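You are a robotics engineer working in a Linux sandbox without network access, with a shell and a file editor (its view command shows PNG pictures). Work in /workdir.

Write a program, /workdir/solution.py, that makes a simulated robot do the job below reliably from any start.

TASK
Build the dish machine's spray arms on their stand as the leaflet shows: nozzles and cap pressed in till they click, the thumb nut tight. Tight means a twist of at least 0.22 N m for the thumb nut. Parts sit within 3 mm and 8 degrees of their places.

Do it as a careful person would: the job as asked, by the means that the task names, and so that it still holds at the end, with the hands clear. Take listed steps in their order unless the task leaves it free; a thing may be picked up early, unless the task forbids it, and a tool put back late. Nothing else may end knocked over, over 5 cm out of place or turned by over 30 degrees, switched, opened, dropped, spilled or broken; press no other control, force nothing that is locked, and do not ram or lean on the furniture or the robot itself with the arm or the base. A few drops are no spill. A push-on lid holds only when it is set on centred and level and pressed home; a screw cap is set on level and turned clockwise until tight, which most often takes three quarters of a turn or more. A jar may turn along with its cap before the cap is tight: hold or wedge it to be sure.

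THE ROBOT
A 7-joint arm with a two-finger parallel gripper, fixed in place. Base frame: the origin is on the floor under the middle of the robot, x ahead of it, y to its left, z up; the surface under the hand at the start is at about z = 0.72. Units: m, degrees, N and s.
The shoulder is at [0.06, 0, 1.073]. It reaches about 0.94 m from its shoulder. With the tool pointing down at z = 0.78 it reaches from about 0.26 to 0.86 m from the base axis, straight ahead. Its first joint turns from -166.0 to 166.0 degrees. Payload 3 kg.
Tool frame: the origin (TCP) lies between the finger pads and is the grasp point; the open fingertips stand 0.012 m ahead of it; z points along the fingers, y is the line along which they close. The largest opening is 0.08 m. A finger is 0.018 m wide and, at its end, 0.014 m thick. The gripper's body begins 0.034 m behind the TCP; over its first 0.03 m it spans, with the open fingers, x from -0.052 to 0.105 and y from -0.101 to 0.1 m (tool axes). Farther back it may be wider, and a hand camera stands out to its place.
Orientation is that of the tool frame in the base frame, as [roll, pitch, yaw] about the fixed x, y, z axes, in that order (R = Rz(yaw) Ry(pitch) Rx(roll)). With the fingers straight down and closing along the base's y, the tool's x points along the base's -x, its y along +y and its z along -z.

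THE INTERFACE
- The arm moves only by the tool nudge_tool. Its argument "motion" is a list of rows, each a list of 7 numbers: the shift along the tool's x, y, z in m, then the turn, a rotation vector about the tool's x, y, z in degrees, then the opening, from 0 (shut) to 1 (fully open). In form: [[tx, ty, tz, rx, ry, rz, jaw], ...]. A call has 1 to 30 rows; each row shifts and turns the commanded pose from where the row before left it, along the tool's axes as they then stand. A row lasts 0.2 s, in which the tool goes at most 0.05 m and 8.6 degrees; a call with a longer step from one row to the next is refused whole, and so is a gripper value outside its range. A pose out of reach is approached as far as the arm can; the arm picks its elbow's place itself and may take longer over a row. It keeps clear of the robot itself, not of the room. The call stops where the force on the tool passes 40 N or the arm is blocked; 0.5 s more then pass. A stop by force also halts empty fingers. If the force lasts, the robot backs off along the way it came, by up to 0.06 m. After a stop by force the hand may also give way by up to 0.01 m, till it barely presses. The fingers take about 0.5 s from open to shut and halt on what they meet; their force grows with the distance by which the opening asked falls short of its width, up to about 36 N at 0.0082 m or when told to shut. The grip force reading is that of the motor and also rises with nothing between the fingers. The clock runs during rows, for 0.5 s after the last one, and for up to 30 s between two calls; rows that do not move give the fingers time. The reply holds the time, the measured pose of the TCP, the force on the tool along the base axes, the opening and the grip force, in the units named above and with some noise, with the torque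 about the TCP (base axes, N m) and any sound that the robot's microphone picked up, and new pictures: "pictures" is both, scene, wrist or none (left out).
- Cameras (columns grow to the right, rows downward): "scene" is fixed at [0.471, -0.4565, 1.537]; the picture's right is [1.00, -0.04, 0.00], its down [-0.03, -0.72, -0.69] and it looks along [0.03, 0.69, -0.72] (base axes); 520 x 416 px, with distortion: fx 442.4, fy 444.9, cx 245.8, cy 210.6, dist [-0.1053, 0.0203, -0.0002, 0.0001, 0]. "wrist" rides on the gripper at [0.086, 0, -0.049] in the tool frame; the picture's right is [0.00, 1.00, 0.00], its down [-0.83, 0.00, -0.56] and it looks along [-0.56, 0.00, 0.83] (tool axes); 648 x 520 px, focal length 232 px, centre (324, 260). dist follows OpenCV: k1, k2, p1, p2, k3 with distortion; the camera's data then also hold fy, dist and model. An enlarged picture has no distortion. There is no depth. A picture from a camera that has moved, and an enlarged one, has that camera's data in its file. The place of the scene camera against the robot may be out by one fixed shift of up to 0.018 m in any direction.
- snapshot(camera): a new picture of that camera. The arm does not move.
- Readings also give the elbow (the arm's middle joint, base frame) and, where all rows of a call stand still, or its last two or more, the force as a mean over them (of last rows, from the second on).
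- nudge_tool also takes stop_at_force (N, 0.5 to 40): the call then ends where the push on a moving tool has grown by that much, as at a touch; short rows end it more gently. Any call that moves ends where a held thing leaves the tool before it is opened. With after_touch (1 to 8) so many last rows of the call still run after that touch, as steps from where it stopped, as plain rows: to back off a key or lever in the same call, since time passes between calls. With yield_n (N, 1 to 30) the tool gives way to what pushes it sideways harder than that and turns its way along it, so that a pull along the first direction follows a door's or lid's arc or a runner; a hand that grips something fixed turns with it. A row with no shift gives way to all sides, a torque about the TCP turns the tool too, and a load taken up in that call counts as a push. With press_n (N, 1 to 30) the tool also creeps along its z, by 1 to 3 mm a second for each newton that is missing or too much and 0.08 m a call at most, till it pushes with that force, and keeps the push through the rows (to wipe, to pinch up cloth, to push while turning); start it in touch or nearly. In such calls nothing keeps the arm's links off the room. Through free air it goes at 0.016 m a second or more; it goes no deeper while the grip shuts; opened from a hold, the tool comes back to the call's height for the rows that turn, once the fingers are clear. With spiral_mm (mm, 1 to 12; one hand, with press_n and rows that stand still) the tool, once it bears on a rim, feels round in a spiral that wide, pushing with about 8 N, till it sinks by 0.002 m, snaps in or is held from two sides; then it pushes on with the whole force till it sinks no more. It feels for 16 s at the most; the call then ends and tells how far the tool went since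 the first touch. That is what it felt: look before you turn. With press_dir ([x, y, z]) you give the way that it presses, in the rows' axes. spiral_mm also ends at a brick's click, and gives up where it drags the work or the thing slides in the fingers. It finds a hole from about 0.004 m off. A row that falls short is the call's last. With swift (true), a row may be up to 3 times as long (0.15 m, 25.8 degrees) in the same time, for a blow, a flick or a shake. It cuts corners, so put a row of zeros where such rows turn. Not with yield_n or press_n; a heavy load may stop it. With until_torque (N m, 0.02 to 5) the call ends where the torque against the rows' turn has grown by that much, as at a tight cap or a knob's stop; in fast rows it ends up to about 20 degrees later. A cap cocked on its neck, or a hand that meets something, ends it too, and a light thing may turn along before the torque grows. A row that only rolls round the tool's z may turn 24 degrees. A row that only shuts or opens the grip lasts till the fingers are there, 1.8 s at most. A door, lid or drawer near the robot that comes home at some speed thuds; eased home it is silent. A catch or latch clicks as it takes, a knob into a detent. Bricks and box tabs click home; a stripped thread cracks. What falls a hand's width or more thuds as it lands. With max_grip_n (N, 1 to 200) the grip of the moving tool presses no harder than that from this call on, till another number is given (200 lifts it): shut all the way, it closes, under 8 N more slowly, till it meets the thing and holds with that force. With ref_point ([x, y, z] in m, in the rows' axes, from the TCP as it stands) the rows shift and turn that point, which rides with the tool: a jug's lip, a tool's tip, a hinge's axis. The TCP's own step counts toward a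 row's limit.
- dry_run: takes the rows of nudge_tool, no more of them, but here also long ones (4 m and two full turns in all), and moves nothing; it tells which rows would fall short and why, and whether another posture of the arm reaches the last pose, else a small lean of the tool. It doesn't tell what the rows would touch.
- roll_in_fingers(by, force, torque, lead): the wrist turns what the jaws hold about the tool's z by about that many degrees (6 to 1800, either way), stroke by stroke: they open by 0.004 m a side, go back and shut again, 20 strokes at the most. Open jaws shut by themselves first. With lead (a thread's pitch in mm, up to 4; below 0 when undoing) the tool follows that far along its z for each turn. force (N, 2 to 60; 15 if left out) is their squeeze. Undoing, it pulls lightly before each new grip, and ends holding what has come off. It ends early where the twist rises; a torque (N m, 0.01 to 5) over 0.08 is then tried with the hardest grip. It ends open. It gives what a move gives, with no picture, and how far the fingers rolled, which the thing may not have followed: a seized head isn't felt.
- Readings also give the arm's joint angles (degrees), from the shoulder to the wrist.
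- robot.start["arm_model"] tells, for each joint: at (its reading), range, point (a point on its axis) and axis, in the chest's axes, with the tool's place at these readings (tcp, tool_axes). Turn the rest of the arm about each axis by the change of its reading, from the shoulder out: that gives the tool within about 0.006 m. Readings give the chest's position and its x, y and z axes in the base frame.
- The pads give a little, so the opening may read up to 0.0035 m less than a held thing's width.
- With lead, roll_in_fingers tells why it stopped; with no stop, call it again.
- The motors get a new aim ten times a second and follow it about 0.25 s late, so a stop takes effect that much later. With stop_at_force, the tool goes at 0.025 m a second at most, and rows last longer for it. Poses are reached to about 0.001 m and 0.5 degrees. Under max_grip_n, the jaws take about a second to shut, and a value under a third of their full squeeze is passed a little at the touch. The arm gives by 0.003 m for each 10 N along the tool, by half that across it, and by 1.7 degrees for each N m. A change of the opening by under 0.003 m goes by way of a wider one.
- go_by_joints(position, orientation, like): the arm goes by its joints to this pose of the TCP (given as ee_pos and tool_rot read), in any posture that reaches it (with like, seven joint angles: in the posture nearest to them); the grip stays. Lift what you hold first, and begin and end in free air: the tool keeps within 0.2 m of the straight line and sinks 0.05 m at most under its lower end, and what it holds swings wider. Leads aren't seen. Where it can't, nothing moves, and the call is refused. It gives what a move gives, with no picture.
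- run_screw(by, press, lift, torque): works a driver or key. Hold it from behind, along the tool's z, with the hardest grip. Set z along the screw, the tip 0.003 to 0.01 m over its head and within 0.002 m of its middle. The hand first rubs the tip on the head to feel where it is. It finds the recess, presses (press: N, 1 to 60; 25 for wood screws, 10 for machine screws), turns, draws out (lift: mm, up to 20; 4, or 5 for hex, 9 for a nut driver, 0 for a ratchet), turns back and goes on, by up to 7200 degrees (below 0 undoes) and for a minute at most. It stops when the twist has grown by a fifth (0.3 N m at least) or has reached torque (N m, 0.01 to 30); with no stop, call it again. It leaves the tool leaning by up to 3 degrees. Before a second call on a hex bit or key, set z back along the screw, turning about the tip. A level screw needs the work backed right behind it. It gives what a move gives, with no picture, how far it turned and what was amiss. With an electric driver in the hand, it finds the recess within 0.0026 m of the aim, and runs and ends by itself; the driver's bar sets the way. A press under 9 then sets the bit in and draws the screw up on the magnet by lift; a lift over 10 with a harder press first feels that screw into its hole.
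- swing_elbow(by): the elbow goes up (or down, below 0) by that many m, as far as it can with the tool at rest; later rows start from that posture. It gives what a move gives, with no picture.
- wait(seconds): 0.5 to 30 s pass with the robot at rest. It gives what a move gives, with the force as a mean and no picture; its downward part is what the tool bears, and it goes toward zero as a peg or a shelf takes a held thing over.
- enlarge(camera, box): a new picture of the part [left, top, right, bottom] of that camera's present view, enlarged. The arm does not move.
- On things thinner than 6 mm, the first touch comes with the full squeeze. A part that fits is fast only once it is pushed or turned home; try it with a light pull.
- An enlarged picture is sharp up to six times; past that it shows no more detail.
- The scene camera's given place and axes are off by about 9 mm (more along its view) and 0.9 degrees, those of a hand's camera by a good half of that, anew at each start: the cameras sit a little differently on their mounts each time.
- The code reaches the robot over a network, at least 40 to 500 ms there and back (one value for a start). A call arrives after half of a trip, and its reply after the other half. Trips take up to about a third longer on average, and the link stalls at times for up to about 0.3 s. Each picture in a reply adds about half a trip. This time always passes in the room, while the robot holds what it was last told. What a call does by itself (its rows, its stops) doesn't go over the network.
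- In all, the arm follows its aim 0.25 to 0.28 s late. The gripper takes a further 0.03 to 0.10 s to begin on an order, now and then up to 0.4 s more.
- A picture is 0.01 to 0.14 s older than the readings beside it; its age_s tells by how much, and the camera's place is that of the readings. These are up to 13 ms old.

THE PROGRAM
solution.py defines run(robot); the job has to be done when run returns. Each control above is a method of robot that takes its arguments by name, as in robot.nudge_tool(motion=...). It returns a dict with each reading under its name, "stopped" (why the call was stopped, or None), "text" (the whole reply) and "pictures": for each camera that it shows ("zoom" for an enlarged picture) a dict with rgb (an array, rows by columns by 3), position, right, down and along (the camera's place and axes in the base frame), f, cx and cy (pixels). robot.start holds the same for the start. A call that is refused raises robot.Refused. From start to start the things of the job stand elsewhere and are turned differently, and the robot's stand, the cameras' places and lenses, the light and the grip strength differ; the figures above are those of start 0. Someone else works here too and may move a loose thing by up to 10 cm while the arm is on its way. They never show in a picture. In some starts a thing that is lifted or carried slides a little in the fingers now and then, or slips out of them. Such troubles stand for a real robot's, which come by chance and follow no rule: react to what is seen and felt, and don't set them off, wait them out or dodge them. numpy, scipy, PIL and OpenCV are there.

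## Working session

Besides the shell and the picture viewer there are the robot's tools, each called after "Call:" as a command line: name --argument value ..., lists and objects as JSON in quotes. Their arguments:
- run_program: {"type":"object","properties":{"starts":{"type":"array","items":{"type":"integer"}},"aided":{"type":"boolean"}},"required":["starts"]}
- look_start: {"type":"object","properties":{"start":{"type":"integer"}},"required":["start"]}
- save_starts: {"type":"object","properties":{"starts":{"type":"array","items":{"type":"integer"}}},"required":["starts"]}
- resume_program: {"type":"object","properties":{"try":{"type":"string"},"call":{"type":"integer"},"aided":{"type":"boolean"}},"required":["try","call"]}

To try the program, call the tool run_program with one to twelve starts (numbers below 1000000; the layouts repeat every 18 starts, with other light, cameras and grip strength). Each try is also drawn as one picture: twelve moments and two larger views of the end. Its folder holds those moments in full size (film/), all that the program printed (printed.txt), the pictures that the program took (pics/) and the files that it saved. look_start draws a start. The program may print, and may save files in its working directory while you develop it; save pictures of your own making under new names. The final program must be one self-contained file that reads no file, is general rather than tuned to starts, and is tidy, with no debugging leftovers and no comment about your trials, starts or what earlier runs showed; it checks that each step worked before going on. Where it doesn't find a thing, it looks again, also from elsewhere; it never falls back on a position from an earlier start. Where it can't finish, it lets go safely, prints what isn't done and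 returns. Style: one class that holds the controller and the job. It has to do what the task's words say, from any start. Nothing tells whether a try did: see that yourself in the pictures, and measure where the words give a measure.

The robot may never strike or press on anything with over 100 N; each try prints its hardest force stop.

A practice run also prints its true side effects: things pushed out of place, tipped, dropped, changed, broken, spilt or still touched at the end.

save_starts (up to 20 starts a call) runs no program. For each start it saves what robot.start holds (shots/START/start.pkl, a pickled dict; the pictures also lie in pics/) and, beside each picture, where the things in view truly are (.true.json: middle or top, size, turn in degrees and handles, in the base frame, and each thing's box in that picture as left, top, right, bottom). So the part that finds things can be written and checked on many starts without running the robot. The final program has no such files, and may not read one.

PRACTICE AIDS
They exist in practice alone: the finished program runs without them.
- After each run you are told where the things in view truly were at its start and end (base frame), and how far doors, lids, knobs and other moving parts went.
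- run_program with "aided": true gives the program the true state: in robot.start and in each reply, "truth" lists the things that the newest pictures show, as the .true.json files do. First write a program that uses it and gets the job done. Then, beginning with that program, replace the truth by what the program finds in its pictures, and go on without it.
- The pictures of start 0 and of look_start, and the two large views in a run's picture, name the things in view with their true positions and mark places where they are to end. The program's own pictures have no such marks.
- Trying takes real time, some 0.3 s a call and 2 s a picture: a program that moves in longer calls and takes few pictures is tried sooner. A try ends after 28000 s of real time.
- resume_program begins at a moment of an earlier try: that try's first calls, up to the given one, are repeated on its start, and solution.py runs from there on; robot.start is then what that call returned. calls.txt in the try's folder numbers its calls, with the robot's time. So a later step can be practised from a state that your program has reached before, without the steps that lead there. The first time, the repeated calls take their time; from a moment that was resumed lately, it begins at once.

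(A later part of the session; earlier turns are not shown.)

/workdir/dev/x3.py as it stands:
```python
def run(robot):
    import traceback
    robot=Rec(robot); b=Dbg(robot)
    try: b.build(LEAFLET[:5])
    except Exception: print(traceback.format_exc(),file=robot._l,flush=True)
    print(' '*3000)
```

Call:
run_program --starts '[29,31,34,35]'

```text
start 29: the program ran to its end; ended at 246 s after 205 calls; force stops 0; side effects: wash arm is still touched; picture: runs/015_start29/film.png
truly, at the start (base frame, m): spindle stand middle [0.533, 0.334, 0.785], turned -44.0 degrees; thrust ring middle [0.366, 0.554, 0.733], turned -51.0 degrees; square hub middle [0.447, 0.613, 0.759], turned -115.0 degrees; long wash arm middle [0.437, 0.24, 0.73], turned -45.0 degrees; square spacer middle [0.361, 0.701, 0.736], turned -51.0 degrees; short rinse arm middle [0.145, 0.576, 0.735], turned -141.0 degrees; bronze collar middle [0.276, 0.486, 0.733], turned 49.0 degrees; thumb nut middle [0.517, 0.527, 0.728], turned -55.0 degrees; spindle cap middle [0.293, 0.588, 0.736], turned 170.0 degrees; wash nozzle middle [0.542, 0.045, 0.732], turned 144.0 degrees; wash nozzle middle [0.516, 0.085, 0.732], turned -148.0 degrees; wash nozzle middle [0.92, 0.079, 0.732], turned 34.0 degrees; wash nozzle middle [0.674, 0.339, 0.732], turned -94.0 degrees; wash nozzle middle [0.855, 0.03, 0.732], turned 1.0 degrees; wash nozzle middle [0.408, 0.19, 0.732], turned 172.0 degrees; corner nozzle middle [0.66, 0.182, 0.732], turned 124.0 degrees
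truly, at the end (base frame, m): spindle stand middle [0.533, 0.334, 0.785], turned -44.0 degrees; thrust ring middle [0.533, 0.334, 0.74], turned -103.0 degrees; square hub middle [0.533, 0.334, 0.779], turned 136.0 degrees; long wash arm middle [0.539, 0.331, 0.868], turned -47.0 degrees; square spacer middle [0.361, 0.701, 0.736], turned -51.0 degrees; short rinse arm middle [0.145, 0.576, 0.735], turned -141.0 degrees; bronze collar middle [0.276, 0.486, 0.733], turned 49.0 degrees; thumb nut middle [0.517, 0.527, 0.728], turned -55.0 degrees; spindle cap middle [0.293, 0.588, 0.736], turned 170.0 degrees; wash nozzle middle [0.542, 0.045, 0.732], turned 144.0 degrees; wash nozzle middle [0.516, 0.085, 0.732], turned -148.0 degrees; wash nozzle middle [0.92, 0.079, 0.732], turned 34.0 degrees; wash nozzle middle [0.674, 0.339, 0.732], turned -94.0 degrees; wash nozzle middle [0.855, 0.03, 0.732], turned 1.0 degrees; wash nozzle middle [0.408, 0.19, 0.732], turned 172.0 degrees; corner nozzle middle [0.66, 0.182, 0.732], turned 124.0 degrees

start 31: the program ran to its end; ended at 3 s after 3 calls; force stops 0; side effects: none; picture: runs/015_start31/film.png
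truly, at the start (base frame, m): spindle stand middle [0.478, -0.09, 0.785], turned -90.0 degrees; thrust ring middle [0.601, -0.004, 0.725], turned -131.0 degrees; square hub middle [0.478, 0.287, 0.763], turned 133.0 degrees; long wash arm middle [0.313, -0.097, 0.73], turned -90.0 degrees; square spacer middle [0.579, 0.265, 0.74], turned 48.0 degrees; short rinse arm middle [0.463, 0.376, 0.735], turned -177.0 degrees; bronze collar middle [0.246, 0.125, 0.725], turned -168.0 degrees; thumb nut middle [0.463, 0.119, 0.728], turned -27.0 degrees; spindle cap middle [0.277, 0.39, 0.729], turned 84.0 degrees; wash nozzle middle [0.274, -0.433, 0.732], turned 7.0 degrees; wash nozzle middle [0.401, -0.223, 0.732], turned -153.0 degrees; wash nozzle middle [0.24, -0.065, 0.732], turned -156.0 degrees; wash nozzle middle [0.617, -0.273, 0.732], turned 10.0 degrees; wash nozzle middle [0.443, -0.575, 0.732], turned -112.0 degrees; wash nozzle middle [0.607, -0.469, 0.732], turned 148.0 degrees; corner nozzle middle [0.585, -0.227, 0.732], turned 2.0 degrees
truly, at the end (base frame, m): spindle stand middle [0.478, -0.09, 0.785], turned -90.0 degrees; thrust ring middle [0.601, -0.004, 0.725], turned -131.0 degrees; square hub middle [0.478, 0.287, 0.763], turned 133.0 degrees; long wash arm middle [0.313, -0.097, 0.73], turned -90.0 degrees; square spacer middle [0.579, 0.265, 0.74], turned 48.0 degrees; short rinse arm middle [0.463, 0.376, 0.735], turned -177.0 degrees; bronze collar middle [0.246, 0.125, 0.725], turned -168.0 degrees; thumb nut middle [0.463, 0.119, 0.728], turned -27.0 degrees; spindle cap middle [0.277, 0.39, 0.729], turned 84.0 degrees; wash nozzle middle [0.274, -0.433, 0.732], turned 7.0 degrees; wash nozzle middle [0.401, -0.223, 0.732],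 turned -153.0 degrees; wash nozzle middle [0.24, -0.065, 0.732], turned -156.0 degrees; wash nozzle middle [0.617, -0.273, 0.732], turned 10.0 degrees; wash nozzle middle [0.443, -0.575, 0.732], turned -112.0 degrees; wash nozzle middle [0.607, -0.469, 0.732], turned 148.0 degrees; corner nozzle middle [0.585, -0.227, 0.732], turned 2.0 degrees

start 34: the program ran to its end; ended at 211 s after 134 calls; force stops 0; side effects: none; picture: runs/015_start34/film.png
truly, at the start (base frame, m): spindle stand middle [0.403, 0.447, 0.785], turned -43.0 degrees; thrust ring middle [0.105, 0.6, 0.733], turned -103.0 degrees; square hub middle [0.063, 0.47, 0.759], turned -91.0 degrees; long wash arm middle [0.283, 0.312, 0.73], turned -45.0 degrees; square spacer middle [0.231, 0.666, 0.74], turned 8.0 degrees; short rinse arm middle [0.081, 0.68, 0.736], turned 45.0 degrees; bronze collar middle [-0.016, 0.528, 0.725], turned -14.0 degrees; thumb nut middle [0.438, 0.556, 0.728], turned -150.0 degrees; spindle cap middle [0.181, 0.833, 0.729], turned -158.0 degrees; wash nozzle middle [0.327, 0.194, 0.732], turned 145.0 degrees; wash nozzle middle [0.513, 0.01, 0.732], turned -58.0 degrees; wash nozzle middle [0.382, 0.142, 0.732], turned -142.0 degrees; wash nozzle middle [0.6, 0.349, 0.732], turned 144.0 degrees; wash nozzle middle [0.67, 0.032, 0.732], turned 86.0 degrees; wash nozzle middle [0.448, 0.236, 0.732], turned -84.0 degrees; corner nozzle middle [0.694, 0.248, 0.732], turned 21.0 degrees
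truly, at the end (base frame, m): spindle stand middle [0.403, 0.447, 0.785], turned -43.0 degrees; thrust ring middle [0.404, 0.446, 0.74], turned -163.0 degrees; square hub middle [0.404, 0.447, 0.779], turned -133.0 degrees; long wash arm middle [0.404, 0.447, 0.765], turned -43.0 degrees; square spacer middle [0.231, 0.666, 0.74], turned 8.0 degrees; short rinse arm middle [0.081, 0.68, 0.736], turned 45.0 degrees; bronze collar middle [-0.016, 0.528, 0.725], turned -14.0 degrees; thumb nut middle [0.438, 0.556, 0.728], turned -150.0 degrees; spindle cap middle [0.181, 0.833, 0.729], turned -158.0 degrees; wash nozzle middle [0.327, 0.194, 0.732], turned 145.0 degrees; wash nozzle middle [0.513, 0.01, 0.732], turned -58.0 degrees; wash nozzle middle [0.382, 0.142, 0.732], turned -142.0 degrees; wash nozzle middle [0.366, 0.483, 0.778], turned -79.0 degrees; wash nozzle middle [0.67, 0.032, 0.732], turned 86.0 degrees; wash nozzle middle [0.441, 0.411, 0.778], turned 146.0 degrees; corner nozzle middle [0.694, 0.248, 0.732], turned 21.0 degrees

start 35: the program ran to its end; ended at 170 s after 158 calls; force stops 0; side effects: thrust ring is still touched; picture: runs/015_start35/film.png
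truly, at the start (base frame, m): spindle stand middle [0.601, 0.066, 0.785], turned -84.0 degrees; thrust ring middle [0.368, 0.473, 0.725], turned -77.0 degrees; square hub middle [0.56, 0.394, 0.763], turned -148.0 degrees; long wash arm middle [0.408, 0.06, 0.73], turned -90.0 degrees; square spacer middle [0.535, 0.586, 0.732], turned 62.0 degrees; short rinse arm middle [0.567, 0.47, 0.736], turned -5.0 degrees; bronze collar middle [0.361, 0.324, 0.725], turned 109.0 degrees; thumb nut middle [0.442, 0.323, 0.736], turned 112.0 degrees; spindle cap middle [0.675, 0.404, 0.736], turned 81.0 degrees; wash nozzle middle [0.358, 0.157, 0.732], turned -14.0 degrees; wash nozzle middle [0.47, -0.379, 0.732], turned -150.0 degrees; wash nozzle middle [0.469, -0.064, 0.732], turned 160.0 degrees; wash nozzle middle [0.746, -0.058, 0.732], turned -134.0 degrees; wash nozzle middle [0.357, -0.087, 0.732], turned 48.0 degrees; wash nozzle middle [0.547, -0.397, 0.732], turned 98.0 degrees; corner nozzle middle [0.711, -0.387, 0.732], turned -143.0 degrees
truly, at the end (base frame, m): spindle stand middle [0.601, 0.066, 0.785], turned -84.0 degrees; thrust ring middle [0.599, 0.067, 0.886], turned 64.0 degrees; square hub middle [0.56, 0.394, 0.763], turned -148.0 degrees; long wash arm middle [0.408, 0.06, 0.73], turned -90.0 degrees; square spacer middle [0.535, 0.586, 0.732], turned 62.0 degrees; short rinse arm middle [0.567, 0.47, 0.736], turned -5.0 degrees; bronze collar middle [0.361, 0.324, 0.725], turned 109.0 degrees; thumb nut middle [0.442, 0.323, 0.736], turned 112.0 degrees; spindle cap middle [0.675, 0.404, 0.736], turned 81.0 degrees; wash nozzle middle [0.358, 0.157, 0.732], turned -14.0 degrees; wash nozzle middle [0.47, -0.379, 0.732], turned -150.0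 degrees; wash nozzle middle [0.469, -0.064, 0.732], turned 160.0 degrees; wash nozzle middle [0.746, -0.058, 0.732], turned -134.0 degrees; wash nozzle middle [0.357, -0.087, 0.732], turned 48.0 degrees; wash nozzle middle [0.547, -0.397, 0.732], turned 98.0 degrees; corner nozzle middle [0.711, -0.387, 0.732], turned -143.0 degrees
```

```bash
cd /workdir && cat > dev/tr.sh <<'E'
#!/bin/bash
# tr.sh dir from to [pattern]: compact trace between calls
awk -v a=$2 -v b=$3 '/^[0-9]/{n=$1} n>=a&&n<=b' runs/$1/trace.txt | grep -v " None enlar\| None snaps" | grep -E "${4:-.}" | sed 's/ q\[[^]]*\]//; s/ Mz[-0-9.]*//; s/^\([0-9]*\) [0-9]*\/[0-9]* /\1 /; s/\[ */[/g; s/ *\]/]/g; s/ nudge//' | tr -s ' '
E
chmod +x dev/tr.sh; tail -8 runs/015_start31/trace.txt | cut -c1-200; dev/tr.sh 015_start34 0 200 '#' | grep -v "add "; echo; dev/tr.sh 015_start35 30 52 '#' | grep -v "add "; echo;  dev/tr.sh 015_start29 66 88 '#'
```

```text
             ~~~~~~~~~~~~~~~~~~~^^^^^
           ~~~~~~~~~~~~^^
Refused: 1.0012500000000002 is not a number from 0 to 1

 # refit survey leaflet 0.75 at [603.3 598.1 854.] d [-1.3 -1. 0.] [0. 0. 0.] tilt 0
 # refit survey stand 0.57 at [404.3 446. 787.3] d [0.1 0.1 -0.] [0. 0. -0.] tilt 0
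 # refit survey mat 0.54 at [140.2 620.4 724.] d [0.2 0.4 -0.] [-0. 0. 0.1] tilt 0
 # refit survey wash arm 0.73 at [284.7 312.1 729.9] d [-0. -0. -0.1] [-0.1 0.1 0.] tilt 6
 # refit survey rinse arm 0.73 at [82.4 679.3 735.] d [0.3 0.2 -0.4] [-1.4 -1.5 0.] tilt 0
 # STEP 0 thrust ring call 30
 # plan thrust ring 0.2s cost 1.2 grip 0.0 risk 0.0 open 14 tilt 0 lift 71.5 [105.6 599.2 741.5]
 # refit examine thrust ring 0.67 at [105.2 599.6 733.] d [0.1 0.6 -0.] [-0. 0. -0.7] tilt 0
 # plan thrust ring 0.2s cost 0.2 grip 0.0 risk 0.0 open 14 tilt 0 lift 71.5 [105.2 599.6 741.5]
 # held thrust ring 0.60 d [0. 0.8 0.] [-0.8 1.6 -0.1]
 # refit line_up stand 0.44 at [404.8 446.4 787.3] d [0.5 0.4 -0.] [-0. 0. 0.] tilt 0
 # aim [404.3 447.1 747.3] lift 72.5
 # insert thrust ring OK False [-0.7 -0.3 72.8] [-3. -1. 0.8]
 # refit seated thrust ring 0.69 at [404.6 446. 739.6] d [-0.1 -0.3 -0.2] [0.5 -0.5 -0.4] tilt 1
 # STEP 1 hub call 47
 # plan hub 0.1s cost 1.9 grip 0.0 risk 0.0 open 14 tilt 16 lift 9.0 [58.1 462.7 789.8]
 # refit examine hub 0.62 at [64.3 469.4 759.5] d [0. -0. -0.] [-0.1 -0. 0.1] tilt 16
 # plan hub 0.1s cost 1.1 grip 0.0 risk 0.0 open 14 tilt 16 lift 9.0 [58.1 463.4 789.8]
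 # held hub 0.77 d [0.3 -0. 0.1] [0.7 -0.5 -0.4]
 # refit line_up stand 0.71 at [405.5 447.5 787.3] d [0.7 1.2 -0.] [0. -0. -0.1] tilt 0
 # aim [405.2 448.4 811.8] lift 8.1
 # insert hub FAILED False [-0.2 -0.5 117.9] [-0.5 -0.2 -0.6]
 # held hub 0.77 d [0.2 0. 0.] [0.1 -0.2 0.1]
 # refit line_up stand 0.69 at [405.4 447.6 787.3] d [-0. 0. -0.] [0. -0. -0.] tilt 0
 # aim [404.9 448.3 811.8] lift 8.1
 # insert hub OK False [-1.5 -1.5 5.1] [-3.8 -3.8 4.7]
 # refit seated hub 0.51 at [405.2 447.4 781.8] d [-0.2 -0.1 2.5] [-0.5 0.4 0.5] tilt 1
 # refit seated hub 0.58 at [405. 447.6 781.] d [-0.5 0. 1.6] [-0.4 0. -0.3] tilt 0
 # STEP 2 wash arm call 79
 # plan wash arm 0.4s cost 12.9 grip 10.6 risk 0.0 open 14 tilt 12 lift 1.1 [254. 341.3 739.3]
 # refit examine wash arm 0.79 at [284.2 312.2 730.] d [-0.5 0.1 0.1] [-1.7 1.6 -0.1] tilt 4
 # plan wash arm 0.1s cost 7.8 grip 6.6 risk 0.0 open 14 tilt 11 lift 3.1 [253.9 341.8 737.4]
 # held wash arm 0.63 d [0.5 -0. 0.1] [-0.1 -1.1 0.2]
 # refit line_up stand 0.29 at [405.4 447.6 787.3] d [0. 0. 0.] [0. 0. 0.] tilt 0
 # held wash arm 0.75 d [-0.1 -0.1 -0.] [-0.2 -0.5 -0.1]
 # refit line_up stand 0.29 at [405.4 447.6 787.3] d [0. 0. 0.] [0. 0. 0.] tilt 0
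 # held wash arm 0.71 d [-0.1 0.2 -0.] [0.2 0.2 0.]
 # refit line_up stand 0.31 at [405.4 446.9 787.3] d [-0. -0.7 0.] [-0. -0. -0.1] tilt 0
 # aim [374. 476.8 771.6] lift 2.8
 # insert wash arm OK False [-0.5 -0.6 3.9] [-2. -2.6 -1.]
 # refit seated wash arm 0.69 at [404.9 446.6 765.] d [-0.5 -0.3 0.2] [0.4 -0.6 0.] tilt 1
 # STEP 3 wash nozzle call 100
 # plan wash nozzle 2.3s cost 0.5 grip 0.0 risk 0.0 open 14 tilt 0 lift 0 [448.4 235.4 742.5]
 # refit examine wash nozzle 0.75 at [448.1 235.6 732.] d [-0.2 0.2 0.] [-0. -0. -0.6] tilt 0
 # plan wash nozzle 0.4s cost 0.2 grip 0.0 risk 0.0 open 14 tilt 0 lift 0 [448.1 235.6 742.5]
 # held wash nozzle 0.78 d [-1.7 -0.4 -0.] [0. 0.1 0.1]
 # refit line_up wash arm 0.86 at [404.8 446.3 764.8] d [-0.6 -0.5 -0.] [0. -0. 0.1] tilt 0
 # aim [441.5 411.2 788.1] lift 0.0
 # insert wash nozzle OK True [0.7 0.3 -0.3] [-2.7 -2.9 10.1]
 # refit seated wash nozzle 0.85 at [442.6 410.8 778.2] d [0.1 0.2 0.4] [0.1 0.4 -0.4] tilt 0
 # STEP 4 wash nozzle call 117
 # plan wash nozzle 2.2s cost 0.5 grip 0.0 risk 0.0 open 14 tilt 0 lift 0 [600.4 348.6 742.5]
 # refit examine wash nozzle 0.76 at [600.4 348.4 732.] d [0.1 -0.1 0.] [0. -0. 0.5] tilt 0
 # plan wash nozzle 0.4s cost 0.2 grip 0.0 risk 0.0 open 14 tilt 0 lift 0 [600.4 348.4 742.5]
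 # held wash nozzle 0.77 d [1.4 -0.5 -0.] [0.3 0.5 -0.1]
 # refit line_up wash arm 0.89 at [404.7 446.7 764.8] d [-0.1 0.3 0.] [0. -0. 0.1] tilt 0
 # aim [366.1 483.4 787.9] lift 0.0
 # insert wash nozzle OK True [0.1 0.2 -0.2] [-2.5 -3.9 10.]
 # refit seated wash nozzle 0.89 at [366.6 482.4 777.9] d [-0.2 0. 0.] [-0.1 0. 0.] tilt 0

 # refit survey leaflet 0.71 at [872.9 94.3 853.8] d [0.1 0.5 0.] [-0. 0. 0.2] tilt 0
 # refit survey stand 0.53 at [600.4 66.8 787.4] d [0.2 0.1 -0.] [0. 0. 0.2] tilt 0
 # refit survey mat 0.60 at [559.4 388.1 724.] d [1.1 0.1 -0.] [0. 0. -0.] tilt 0
 # refit survey wash arm 0.62 at [407.9 61.2 730.1] d [-0.4 0.1 -0.5] [0.1 2.9 0.] tilt 0
 # refit survey rinse arm 0.69 at [566.2 470.2 735.5] d [-0.7 -0.1 0.] [-2.2 0.1 -0.] tilt 1
 # STEP 0 thrust ring call 30
 # plan thrust ring 0.2s cost 1.5 grip 0.0 risk 0.0 open 14 tilt 0 lift 71.5 [367.4 474.6 733.5]
 # refit examine thrust ring 0.70 at [367.5 474.1 725.] d [0.3 0.4 -0.] [-0. 0. 1.6] tilt 0
 # plan thrust ring 0.2s cost 0.2 grip 0.0 risk 0.0 open 14 tilt 0 lift 71.5 [367.5 474.1 733.5]
 # held thrust ring 0.60 d [-1. -0.4 0.] [0.2 0.8 -0.1]
 # refit line_up stand 0.67 at [601.9 67.3 787.4] d [1.4 0.5 -0.] [-0. -0. -0.1] tilt 0
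 # held thrust ring 0.58 d [0.2 0.3 0.] [-0.1 0.1 0.]
 # refit line_up stand 0.72 at [602. 67.1 787.4] d [0.1 -0.3 -0.] [0. -0. -0.1] tilt 0
 # aim [603.5 67. 747.9] lift 72.0
 # insert thrust ring FAILED False [-0. -0.6 128.5] [-1.2 0.3 -0.2]

 # refit seated hub 0.49 at [531.8 334.2 781.7] d [0.8 0.4 2.4] [0.4 0.1 1.8] tilt 0
 # refit seated hub 0.52 at [531.4 334.2 783.] d [0.4 0.4 3.8] [0.1 -0.3 -0.8] tilt 0
 # NOT SEATED hub
 # plan hub 0.2s cost 13.8 grip 11.5 risk 0.0 open 14 tilt 30 lift 0 [528.2 336.7 815.6]
 # refit examine hub 0.54 at [531.9 335.6 776.3] d [0. 0. 0.] [0. 0. -0.2] tilt 0
 # plan hub 0.7s cost 24.0 grip 19.5 risk 0.0 open 14 tilt 45 lift 0 [528.5 339.1 795.7]
 # refit examine hub 0.44 at [532.2 335.2 773.3] d [0.3 -0.4 0.] [-0. -0. 1.2] tilt 0
 # plan hub 0.7s cost 24.9 grip 19.5 risk 0.0 open 14 tilt 45 lift 0 [528.7 338.6 792.7]
 # held hub 0.25 d [0. 0. 0.] [-0. 0. 0.]
 # refit line_up stand 0.51 at [531.5 334.4 787.2] d [0.5 0.5 0.] [0. -0. 0.1] tilt 0
 # held hub 0.32 d [0.1 0.6 0.1] [-1.6 1.7 -0.5]
 # refit line_up stand 0.51 at [532.7 335.5 787.2] d [1.2 1.1 0.] [0. -0. -0.] tilt 0
 # aim [535.9 338.9 800.4] lift 0.0
```

```bash
cd /workdir && wc -l src/*.py dev/rec.py dev/x3.py && cat src/00_head.py src/01_shapes.py
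```

```text
  158 src/00_head.py
   71 src/01_shapes.py
   19 src/02_hand.py
   56 src/03_steps.py
  206 src/10_motion.py
  240 src/20_vision.py
  333 src/30_find.py
  118 src/40_plan.py
  176 src/50_job.py
   66 dev/rec.py
    6 dev/x3.py
 1449 total
"""Builds the dish machine's spray arm set on its stand, in the leaflet's order.

Lengths are in mm and angles in degrees; poses are 4 x 4 matrices in the base frame.
A thing's own frame has its origin in the middle of its underside and z upward.
"""
from collections import Counter
from functools import partial
from itertools import islice
from types import SimpleNamespace as Record

import cv2
import numpy as np
from numpy.linalg import inv, norm
from scipy.optimize import least_squares
from scipy.spatial.transform import Rotation


def shift(x=0.0, y=0.0, z=0.0):
    pose = np.eye(4)
    pose[:3, 3] = x, y, z
    return pose


def turn(axis, angle):
    i, j = {"x": (1, 2), "y": (2, 0), "z": (0, 1)}[axis]
    pose = np.eye(4)
    pose[i, i] = pose[j, j] = np.cos(np.radians(angle))
    pose[j, i] = np.sin(np.radians(angle))
    pose[i, j] = -pose[j, i]
    return pose


def pointing(yaw=0.0, tilt=0.0):
    """The tool's axes when it points down; a positive tilt raises the hand camera."""
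    return turn("z", yaw) @ turn("x", 180) @ turn("y", tilt)


def heading(vector):
    return np.degrees(np.arctan2(vector[..., 1], vector[..., 0]))


def to_pose(vector):
    """Pose from a shift and a rotation vector."""
    pose = shift(*vector[:3])
    pose[:3, :3] = Rotation.from_rotvec(vector[3:], degrees=True).as_matrix()
    return pose


def to_vector(pose):
    return np.r_[pose[:3, 3], Rotation.from_matrix(pose[:3, :3]).as_rotvec(degrees=True)]


def apply(pose, points):
    return np.asarray(points) @ pose[:3, :3].T + pose[:3, 3]


def unit(vectors):
    return vectors / (norm(vectors, axis=-1, keepdims=True) + 1e-9)


def angle(a, b):
    return np.degrees(np.arccos(np.clip(unit(a) @ unit(b), -1, 1)))


def grid(*axes):
    return np.stack(np.meshgrid(*axes, indexing="ij"), -1).reshape(-1, len(axes)).astype(float)


def circle(radius, sides=48):
    a = np.arange(sides) * 2 * np.pi / sides
    return radius * np.c_[np.cos(a), np.sin(a)]


def rectangle(x, y, radius=0):
    corners = np.array([(1, 1), (-1, 1), (-1, -1), (1, -1)]) * (x - radius, y - radius)
    if not radius:
        return corners.astype(float)
    a = np.radians(np.arange(4)[:, None] * 90 + np.linspace(0, 90, 7))
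    return (corners[:, None] + radius * np.stack([np.cos(a), np.sin(a)], -1)).reshape(-1, 2)


def solid(outline, levels, at=np.eye(4), hollow=False):
    """A convex outline swept along z; a level is z, or (z, growth of the outline there)."""
    z, growth = np.array([v if isinstance(v, tuple) else (v, 0) for v in levels], float).T
    outline = np.array(outline, float)
    normals = unit(np.roll(outline, -1, 0) - outline)[:, ::-1] * (1, -1)
    return Record(outline=outline, normals=normals, offsets=(normals * outline).sum(1), z=z,
                  growth=growth, at=at, back=inv(at), hollow=hollow)


def solid_distance(s, points):
    """Signed distance of points from one solid; a hollow is open at both ends."""
    p = apply(s.back, points)
    if len(s.outline) >= 48:
        side = np.hypot(p[:, 0], p[:, 1]) - s.outline[0, 0]
    else:
        side = (s.normals @ p[:, :2].T - s.offsets[:, None]).max(0)
    side -= np.interp(p[:, 2], s.z, s.growth)
    end = np.maximum(s.z[0] - p[:, 2], p[:, 2] - s.z[-1]) - s.hollow
    return np.where((side > 0) & (end > 0), np.hypot(side, end), np.maximum(side, end))


def distance(solids, points):
    """Signed distance of points from a union of solids less its hollows."""
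    d = np.min([solid_distance(s, points) for s in solids if not s.hollow], 0)
    inside = d < 0
    if inside.any():
        for s in solids:
            if s.hollow:
                d[inside] = np.maximum(d[inside], -solid_distance(s, points[inside]))
    return d


def solid_edges(s, spacing):
    """Samples of a solid's edges: point, tangent and the normals of the two faces that meet."""
    count, before = len(s.outline), np.roll(s.normals, 1, 0)
    mitre = (s.normals + before) / (1 + (s.normals * before).sum(1))[:, None]
    loops = [np.c_[s.outline + g * mitre, np.full(count, z)] for z, g in zip(s.z, s.growth)]
    walls = [unit(np.c_[s.normals * dz, np.full(count, -dg)]) * (-1 if s.hollow else 1)
             for dz, dg in zip(np.diff(s.z), np.diff(s.growth))]
    lid = np.tile([0.0, 0.0, 1.0], (count, 1))
    faces, rows = [-lid, *walls, lid], []
    for k, loop in enumerate(loops):
        sides = np.roll(loop, -1, 0) - loop
        ends = np.cumsum(norm(sides, axis=1))
        n = max(14, int(ends[-1] / spacing))
        along = (np.arange(n) + 0.5) * ends[-1] / n
        i = np.searchsorted(ends, along)
        points = loop[i] + sides[i] - unit(sides[i]) * (ends[i] - along)[:, None]
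        rows.append(np.stack([points, unit(sides[i]), faces[k][i], faces[k + 1][i]], 1))
    for k, wall in enumerate([] if s.hollow else walls):
        rise = loops[k + 1] - loops[k]
        n = int(round(norm(rise[0]) / spacing))
        rows += [np.stack([loops[k] + rise * (j + 0.5) / n, unit(rise), wall, np.roll(wall, 1, 0)], 1)
                 for j in range(n)]
    rows = np.concatenate(rows) @ s.at[:3, :3].T
    rows[:, 0] += s.at[:3, 3]
    return rows


def shape(solids, spacing, colour="plain", period=0):
    """A thing's model; period is the turn about z after which it looks the same (0: round)."""
    kept = []
    for s in solids:
        rows = solid_edges(s, spacing)
        others = [o for o in solids if o is not s and not o.hollow]
        if others and not s.hollow:
            rows = rows[distance(others, rows[:, 0] - 0.2 * (rows[:, 2] + rows[:, 3])) > 0]
        kept.append(rows)
    points, tangents, left, right = np.concatenate(kept).transpose(1, 0, 2)
    low, high = points.min(0), points.max(0)
    cloud = np.random.default_rng(0).uniform(low, high, (3000, 3))
    return Record(solids=solids, points=points, tangents=tangents, left=left, right=right,
                  sharp=(left * right).sum(1) < 0.78, low=low, high=high, middle=(low + high) / 2,
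                  size=norm(high - low), body=cloud[distance(solids, cloud) < 0][:150],
                  colour=colour, period=period, outlines={})


def nozzle(stem, body, top, colour):
    return shape([solid(circle(stem), [(0, -1.2), 1.5, 9]),
                  solid(circle(body), [9, 19.4, (24, top - body)]),
                  solid(circle(2.4), [23.9, 24], hollow=True)], 1.3, colour)


def spray_arm(length, width, height, holes, bore):
    boss = [(30, width), (22, 22), (-22, 22), (-30, width),
            (-30, -width), (-22, -22), (22, -22), (30, -width)]
    return shape([solid(rectangle(length, width, 8), [0, height]), solid(boss, [0, height]),
                  solid(rectangle(12.4, 12.4), [0, height], hollow=True)]
                 + [solid(circle(bore), [0, height], shift(x), True) for x in holes], 3, period=180)


def washer(radius, colour):
    bore = solid(circle(8.3), [(0, 1.2), 1.2, 8.8, (10, 1.2)], hollow=True)
    return shape([solid(circle(radius), [0, 10]), bore], 2.2, colour)


def cradle(x):
    horn = [(16.2, 35), (24, 35), (24, 45.5), (20, 45.5), (16.2, 40)]
    return [solid(rectangle(6, 24), [15, 35], shift(x))] + [
        solid(horn, [-6, 6], shift(x) @ turn("z", a) @ turn("x", 90)) for a in (90, -90)]


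TABLE = 720.0
HIGH = TABLE + 320
UP = np.array([0.0, 0.0, 1.0])
REACHES = (2.4, 1.6, 1.1, 0.7, 0.5, 0.35)
WIDE_REACHES = (6, 4, 3, 2, 1.4, 1, 0.7)
LOOSE = (4, 4, 0.7, 6, 6, 12)
LEVEL = (4, 4, 0.005, 0.005, 0.005, 3)
SEEN = 0.3
HOVER = 50
WASH_HOLES = (-52, 52, -91, 91, -130, 130)
CORNER_HOLES = (-169, 169)
RINSE_HOLES = (-55, 55, -100, 100)
RACK_HOLES = grid([-78, -26, 26, 78], [-52, 0, 52], [16])
SHAPES = {
    "robot": shape([solid(rectangle(165, 180), [-40, 0], shift(-60, 45)),
                    solid(circle(85), [0, 140, (250, 45), (410, 45)])], 30),
    "rack": shape([solid(rectangle(105, 80), [0, 16])]
                  + [solid(circle(5.4), [0, 16], shift(x, y), True) for x, y, _ in RACK_HOLES],
                  6, "yellow", 180),
    "mat": shape([solid(rectangle(144.5, 110), [0, 8])], 6, "green", 180),
    "leaflet": shape([solid(rectangle(210, 1), [0, 297], shift(0, 0, 5) @ turn("x", -30))], 8, period=360),
    "stand": shape([solid(rectangle(170, 50), [4, 15]), solid(circle(8), [15, 101.5, (104.5, -2.4)]),
                    solid(circle(4.9), [104.5, 128.5, (131, -0.9)]), *cradle(-150), *cradle(150)],
                   3, period=180),
    "thrust ring": washer(22, "plain"),
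    "hub": shape([solid(circle(23), [0, 10]), solid(rectangle(12, 12), [10, 66, (69, -1.65)]),
                  solid(circle(8.3), [0, 69], hollow=True)], 2.2, period=90),
    "wash arm": spray_arm(188, 15, 20, WASH_HOLES + CORNER_HOLES, 5.05),
    "wash nozzle": nozzle(4.85, 9.45, 6.35, "plain"),
    "corner nozzle": nozzle(4.85, 9.45, 6.35, "red"),
    "spacer": shape([solid(rectangle(17.9, 17.9, 3.4), [0, 24]),
                     solid(rectangle(12.5, 12.5), [0, 24], hollow=True)], 2.2, period=90),
    "rinse arm": spray_arm(118, 11, 16, RINSE_HOLES, 4.3),
    "collar": washer(18.9, "yellow"),
    "thumb nut": shape([solid(circle(17.9, 12), [5.4, 16], turn("z", 15)), solid(circle(11), [0, 5.4]),
                        solid(circle(5.25), [0, 16], hollow=True)], 2, period=30),
    "rinse nozzle": nozzle(3.87, 7.95, 4.65, "blue"),
    "cap": shape([solid(circle(9.5), [0, 13, (17, -3.4)]), solid(circle(5.1), [0, 8], hollow=True)],
                 1.3, "yellow"),
}
NOZZLES = ("wash nozzle", "corner nozzle", "rinse nozzle")
REVERSIBLE = ("thrust ring", "spacer", "collar")
SMALL_PARTS = Counter({"thrust ring": 1, "hub": 1, "spacer": 1, "collar": 1, "thumb nut": 1, "cap": 1,
                       "wash nozzle": 6, "corner nozzle": 2, "rinse nozzle": 4})
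```

```bash
cd /workdir && cat src/02_hand.py src/03_steps.py src/10_motion.py
```

```text
def block(x, y, z, spacing):
    """Points on the faces of a box that spans the given ranges."""
    points = grid(*(np.linspace(a, b, 2 * int(np.ceil((b - a) / spacing / 2)) + 1) for a, b in (x, y, z)))
    return points[((points == points.min(0)) | (points == points.max(0))).any(1)]


# The hand in the tool frame; a finger's y counts outward from its pad.
PAD_MIDDLE = 3.5
FINGERTIP = 12.0
CAMERA = np.array([86.0, 0.0, -49.0])
FINGER = np.concatenate([grid(np.linspace(-x, x, 5), np.linspace(0, y, 4), [z]) for x, y, z in (
    (9, 14, FINGERTIP), (9, 14, 4), (9, 15, -5), (10, 20, -14), (10.5, 26, -23), (10.5, 26, -33))])
PALM = np.concatenate([block((-18, 18), (-101, 101), (-60, -34), 10),
                       block((-29, 29), (-101, 101), (-110, -60), 18),
                       block((-52, -28), (-18, 18), (-82, -43), 10),
                       block((30, 80), (-6, 6), (-96, -70), 13),
                       apply(shift(*CAMERA) @ turn("y", -34), block((-17, 14), (-14, 14), (-27, 1), 9))])


def grip(width, at, depth, cost):
    """A hold: the tool's pose in a part's frame, with the fingertips a depth beyond the pose at."""
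    return Record(width=width, cost=cost, pose=at @ shift(0, 0, depth - FINGERTIP))


def top_grips(width, lowest, places=(0,)):
    """Holds from above that reach down to a height of the part."""
    holds = []
    for x, rise, tilt in grid(places, [0, 2], range(-30, 31, 10)):
        height = lowest + rise + abs(turn("y", tilt)[2, :3]) @ (9, 0, 4)
        holds.append(grip(width, shift(x, 0, height) @ pointing(0, tilt), 4, abs(x) / 10 + 2 * rise + abs(tilt) / 4))
    return holds


def side_grips(width, waist, length):
    """Holds for a part that has fallen over: from all round on its waist, and by its two ends."""
    holds = [grip(width, shift(0, 0, waist) @ pointing(0, side * tilt), depth, 20 - depth + tilt / 10)
             for depth, tilt, side in grid([5, 2.5, 0.5], [40, 45, 50, 65, 90, 115, 135, 155], [-1, 1])]
    return holds + [grip(length, shift(0, 0, length / 2) @ turn("y", 90) @ turn("z", a), 5, 32)
                    for a in (90, -90) if length < 60]


def step(kind, base, seat, drop, pressed=False):
    """A part goes on a base at a seat; it may be let go a drop above it, or has to be pressed in."""
    return Record(kind=kind, base=base, seat=seat, drop=drop, pressed=pressed,
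                  depth=SHAPES[base].high[2] - seat[2, 3])


GRIPS = {
    "thrust ring": top_grips(44, 1.5),
    "hub": top_grips(24, 54) + side_grips(24, 52, 69),
    "wash arm": top_grips(30, 4, (-41, 41)),
    "wash nozzle": top_grips(18.9, 10.5) + side_grips(18.9, 14, 24),
    "corner nozzle": top_grips(18.9, 10.5) + side_grips(18.9, 14, 24),
    "spacer": top_grips(35.8, 11) + side_grips(35.8, 15, 24),
    "rinse arm": top_grips(44, 8) + top_grips(22, 4, (-41, 41)),
    "collar": top_grips(37.8, 1.5),
    "thumb nut": top_grips(35.4, 4) + side_grips(35.4, 11, 16),
    "rinse nozzle": top_grips(15.9, 10.5) + side_grips(15.9, 14, 24),
    "cap": top_grips(19, 3) + side_grips(19, 7, 17),
}
LEAFLET = [
    step("thrust ring", "stand", shift(0, 0, 15), 78),
    step("hub", "stand", shift(0, 0, 25), 35),
    step("wash arm", "stand", shift(0, 0, 35), 4),
    *[step("wash nozzle", "wash arm", shift(x, 0, 11), 5, True) for x in WASH_HOLES],
    *[step("corner nozzle", "wash arm", shift(x, 0, 11), 5, True) for x in CORNER_HOLES],
    step("spacer", "stand", shift(0, 0, 55), 32),
    step("rinse arm", "stand", shift(0, 0, 79) @ turn("z", 90), 5),
    step("collar", "stand", shift(0, 0, 95), 3),
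    step("thumb nut", "stand", shift(0, 0, 113), 5),
    *[step("rinse nozzle", "rinse arm", shift(x, 0, 7), 5, True) for x in RINSE_HOLES],
    step("cap", "stand", shift(0, 0, 122.5), 3, True),
]


class SprayArmBuilder:
    """Finds the parts, plans the hand's ways among them and fits them one by one."""

    def __init__(self, robot):
        self.robot = robot
        self.clicked = False
        self.note(robot.start)
        self.opening = self.width
        self.camera_fix = np.eye(4)
        self.held = self.in_hand = None
        chest = shift(*np.multiply(robot.start["chest position"], 1000))
        model = robot.start["arm_model"]
        tool = chest @ shift(*np.multiply(model["tcp"], 1000))
        tool[:3, :3] = Rotation.from_matrix(np.transpose(model["tool_axes"])).as_matrix()
        points, axes = apply(chest, np.multiply(model["point"], 1000)), unit(np.array(model["axis"]))
        twists = np.zeros((7, 4, 4))
        twists[:, :3, :3] = np.cross(np.eye(3), axes[:, None])
        twists[:, :3, 3] = np.cross(points, axes)
        low, high = np.transpose(model["range"])
        self.arm = Record(at=np.array(model["at"]), low=low, high=high, points=points, axes=axes,
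                          twists=twists, tool=tool)
        self.lens = self.view(robot.start["pictures"]["wrist"])
        self.mount = inv(self.tool) @ self.lens.pose
        self.things = []
        self.add("robot", shift(*points[0]) @ shift(0, 0, -333))

    def add(self, kind, pose, score=1.0):
        self.things.append(Record(kind=kind, model=SHAPES[kind], pose=pose, score=score, fitted=False))
        return self.things[-1]

    def thing(self, kind):
        return next((t for t in self.things if t.kind == kind), None)

    # ---- Moving ----

    def note(self, reply):
        """Keeps a reply's readings; returns why the call was stopped, if it was."""
        self.tool = shift(*np.multiply(reply["ee_pos"], 1000))
        self.tool[:3, :3] = Rotation.from_euler("xyz", reply["tool_rot"], degrees=True).as_matrix()
        self.joints = np.array(reply["joint angles"])
        self.width = reply["width"] * 1000
        self.force = np.array(reply.get("mean force", reply["ft_force"]))
        self.twist = reply["wrist_torque"][2]
        self.clicked |= any(sound in str(reply.get("heard")) for sound in ("snap", "click"))
        return reply["stopped"]

    def move(self, *steps, pace=45.0, rest=0, **options):
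        """Goes straight through poses; a number among the steps is a new opening of the fingers."""
        rows, at = [], self.tool
        for step in steps:
            if np.isscalar(step):
                self.opening = step
                rows.append([0.0] * 6 + [step / 80])
                continue
            way = to_vector(inv(at) @ step)
            count = int(max(norm(way[:3]) / pace, norm(way[3:]) / 8)) + 1
            for k in range(count):
                along = way[:3] @ to_pose(way * k / count)[:3, :3]
                rows.append([*along / count / 1000, *way[3:] / count, self.opening / 80])
            at = step
        rows = np.array(rows + [[0.0] * 6 + [self.opening / 80]] * rest)
        for first in range(0, len(rows), 30):
            stopped = self.note(self.robot.nudge_tool(motion=rows[first:first + 30].tolist(), **options))
            if stopped:
                return stopped
        return None

    def settle(self):
        self.note(self.robot.wait(seconds=0.5))

    def chain(self, joints):
        """The tool's poses and the joints' points and axes for rows of joint angles."""
        pose, points, axes = np.tile(np.eye(4), (len(joints), 1, 1)), [], []
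        turns = np.radians(joints - self.arm.at).T[:, :, None, None]
        for twist, point, axis, a in zip(self.arm.twists, self.arm.points, self.arm.axes, turns):
            points.append(pose[:, :3, :3] @ point + pose[:, :3, 3])
            axes.append(pose[:, :3, :3] @ axis)
            pose = pose @ (np.eye(4) + np.sin(a) * twist + (1 - np.cos(a)) * (twist @ twist))
        return pose @ self.arm.tool, np.stack(points, 1), np.stack(axes, 1)

    def postures(self, goals):
        """The easiest joint angles for tool poses and their strain (inf: out of reach)."""
        goals = np.repeat(goals, 3, 0)
        seeds = np.tile([[0.0, 20, 0, 120, 0, 45, 0], [0, 20, 0, 140, 80, 30, -80], [0, 20, 0, 140, -80, 30, 80]],
                        (len(goals) // 3, 1))
        seeds[:, 0] = heading(goals[:, :3, 3] - 200 * goals[:, :3, 2] - self.arm.points[0])
        seeds[:, 6] = (seeds[:, 6] + seeds[:, 0] - heading(goals[:, :3, 1]) + 315) % 360 - 225
        joints, strain = self.solve(goals, seeds)
        best = (strain.reshape(-1, 3) + (0, 0.3, 0.3)).argmin(1) + np.arange(0, len(goals), 3)
        return joints[best], strain[best]

    def solve(self, goals, seeds):
        """Joint angles for tool poses, found from seeds and kept off their limits, and their strain."""
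        goals = np.asarray(goals)
        joints = np.broadcast_to(seeds, (len(goals), 7))
        easy = self.arm.low + (20, 15, 20, 44, 20, 25, 15), self.arm.high - (20, 15, 20, 10, 20, 60, 15)
        liking = np.array([0, 0, 4, 0, 1, 0, 0]) * 2e-4
        for pull in np.r_[np.full(14, 10.0), 3, 1, 0.3, 0, 0, 0]:
            poses, points, axes = self.chain(joints)
            spin = Rotation.from_matrix(goals[:, :3, :3] @ poses[:, :3, :3].transpose(0, 2, 1)).as_rotvec()
            error = np.c_[(goals - poses)[:, :3, 3] / 300, spin]
            slopes = np.dstack([np.cross(axes, poses[:, None, :3, 3] - points) / 300, axes])
            excess = joints - np.clip(joints, *easy)
            stiffness = pull * (liking + 2e-3 * (excess != 0) + 5e-4) + 3e-4
            spring = pull * np.radians(liking * joints + 2e-3 * excess)
            step = np.degrees(np.linalg.solve(slopes @ slopes.transpose(0, 2, 1) + stiffness[:, None] * np.eye(7),
                                              slopes @ error[..., None] - spring[..., None])[..., 0])
            step /= np.maximum(1, abs(step).max(1, keepdims=True) / 20)
            joints = np.clip(joints + step, self.arm.low + 2, self.arm.high - 2)
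        strain = ((excess / 7) ** 2).sum(1) + (liking * joints ** 2).sum(1)
        return joints, np.where(norm(error, axis=1) < 0.002, strain, np.inf)

    def seconds(self, start, end):
        """About how long the arm takes between postures."""
        return (abs(end - start) * (1, 1, 0.5, 1, 1, 1, 0.8)).max(-1) / 30

    def gaps(self, points, enough, radii=0.0, ignore=()):
        """How far balls are from the table and the things on it, as far as that is under enough."""
        radii = np.broadcast_to(radii, len(points))
        bottoms = points[:, 2] - radii
        gaps = np.minimum(enough, bottoms - TABLE)
        for thing in self.things:
            if any(thing is other for other in ignore):
                continue
            model = thing.model
            top = apply(thing.pose, model.middle)[2] + abs(thing.pose[2, :3]) @ (model.high - model.middle)
            low = np.flatnonzero(bottoms < top + enough)
            local = (points[low] - thing.pose[:3, 3]) @ thing.pose[:3, :3]
            size = radii[low] + (8 if thing.kind == "leaflet" else 0)
            near = np.maximum(model.low - local, local - model.high).max(1) - size < enough
            if near.any():
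                gaps[low[near]] = np.minimum(gaps[low[near]], distance(model.solids, local[near]) - size[near])
        return gaps

    def clearance(self, joints, opening, enough, part=None, shifts=((0, 0, 0),)):
        """The least gap between the room and the arm in these postures, shifted in these ways.

        A part that is named does not count; otherwise what the hand holds counts as the arm's.
        """
        poses, points, axes = self.chain(np.atleast_2d(joints))
        finger = FINGER + (0, opening / 2, 0)
        load = [apply(self.in_hand, self.held.model.points[::3])] if self.held and not part else []
        hand = np.concatenate([PALM, finger, finger * (1, -1, 1), *load, grid([0], [0], [-150, -190, -230])])
        links = [points[:, 4] - back * axes[:, 4] + side * axes[:, 5] for back, side in
                 [*grid([0, 60, 120], [-55, 0, 55]), *grid([180, 240, 300, 360], [0])]]
        balls = np.concatenate([hand @ poses[:, :3, :3].transpose(0, 2, 1) + poses[:, None, :3, 3],
                                np.stack(links, 1)], 1)
        balls = np.concatenate([balls + offset for offset in shifts])
        radii = np.zeros(balls.shape[:2])
        radii[:, :len(PALM)], radii[:, len(hand) - 3:] = 2, 60
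        return self.gaps(balls.reshape(-1, 3), enough, radii.ravel(), (part, self.held)).min()

    def stations(self, pose, joints, rises):
        """Poses over a pose, drawn toward the middle of the arm's reach as far as need be."""
        outward = (pose[:3, 3] - self.arm.points[0]) * (1, 1, 0)
        aside = unit(outward) * np.sign(480 - norm(outward))
        slants = np.array([0, 0.3, 0.6, 1.0])
        poses = [shift(*aside * slant * max(rise - 30, 0) + (0, 0, rise)) @ pose
                 for rise, slant in grid(rises, slants)]
        postures, strain = self.solve(poses, joints)
        best = (strain.reshape(-1, 4) + 2 * slants).argmin(1) + 4 * np.arange(len(rises))
        return [Record(pose=poses[k], joints=postures[k], rise=rise)
                for k, rise in zip(best, rises) if np.isfinite(strain[k])]

    def routes(self, goal, joints):
        """Clear ways to a pose, the lowest first, each as the stations that it passes."""
        rises = [0, 25, 50, 80, 110, 150, 200, 260, 330]
        opening = self.width if self.held else self.opening

        def gap(postures):
            return self.clearance(postures, opening, 20)

        starts, ends = ([s for s in self.stations(*end, rises) if gap(s.joints) >= 19]
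                        for end in ((self.tool, self.joints), (goal, joints)))
        pairs = [(a, b) for a in starts for b in ends]
        for a, b in sorted(pairs, key=lambda pair: sum(s.rise + 40 * (s.rise > 0) for s in pair)):
            count = int(abs(a.joints - b.joints)[:6].max() / 3 + abs(a.joints - b.joints)[6] / 12) + 3
            way = np.linspace(a.joints, b.joints, count)
            if gap(way[1::4]) >= 17 and gap(way) >= 17:
                yield a, b

    def swing(self, pose, joints, splits=2):
        """Goes by the joints to a pose, in halves where the robot refuses the whole way."""
        try:
            return self.note(self.robot.go_by_joints(
                position=(pose[:3, 3] / 1000).tolist(), like=joints.tolist(),
                orientation=Rotation.from_matrix(pose[:3, :3]).as_euler("xyz", degrees=True).tolist()))
        except self.robot.Refused as refusal:
            if not splits:
                return str(refusal)
        half = (self.joints + joints) / 2
        return (self.swing(self.chain(half[None])[0][0], half, splits - 1)
                or self.swing(pose, joints, splits - 1))

    def travel(self, goal, joints):
        """Rises, crosses and sinks to a pose in free air and rests there; tells whether it got there."""
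        way = to_vector(inv(self.tool) @ goal)
        if norm(way[:3]) > 15 or norm(way[3:]) > 12:
            start, end = next(self.routes(goal, joints), (None, None))
            if not start:
                return False
            lift = [shift(0, 0, 30) @ self.tool] * (start.rise > 30) + [start.pose]
            if (start.rise and self.move(*lift)) or self.swing(end.pose, end.joints):
                return False
        return not self.move(goal, rest=2) and norm((self.tool - goal)[:3, 3]) < 4
```

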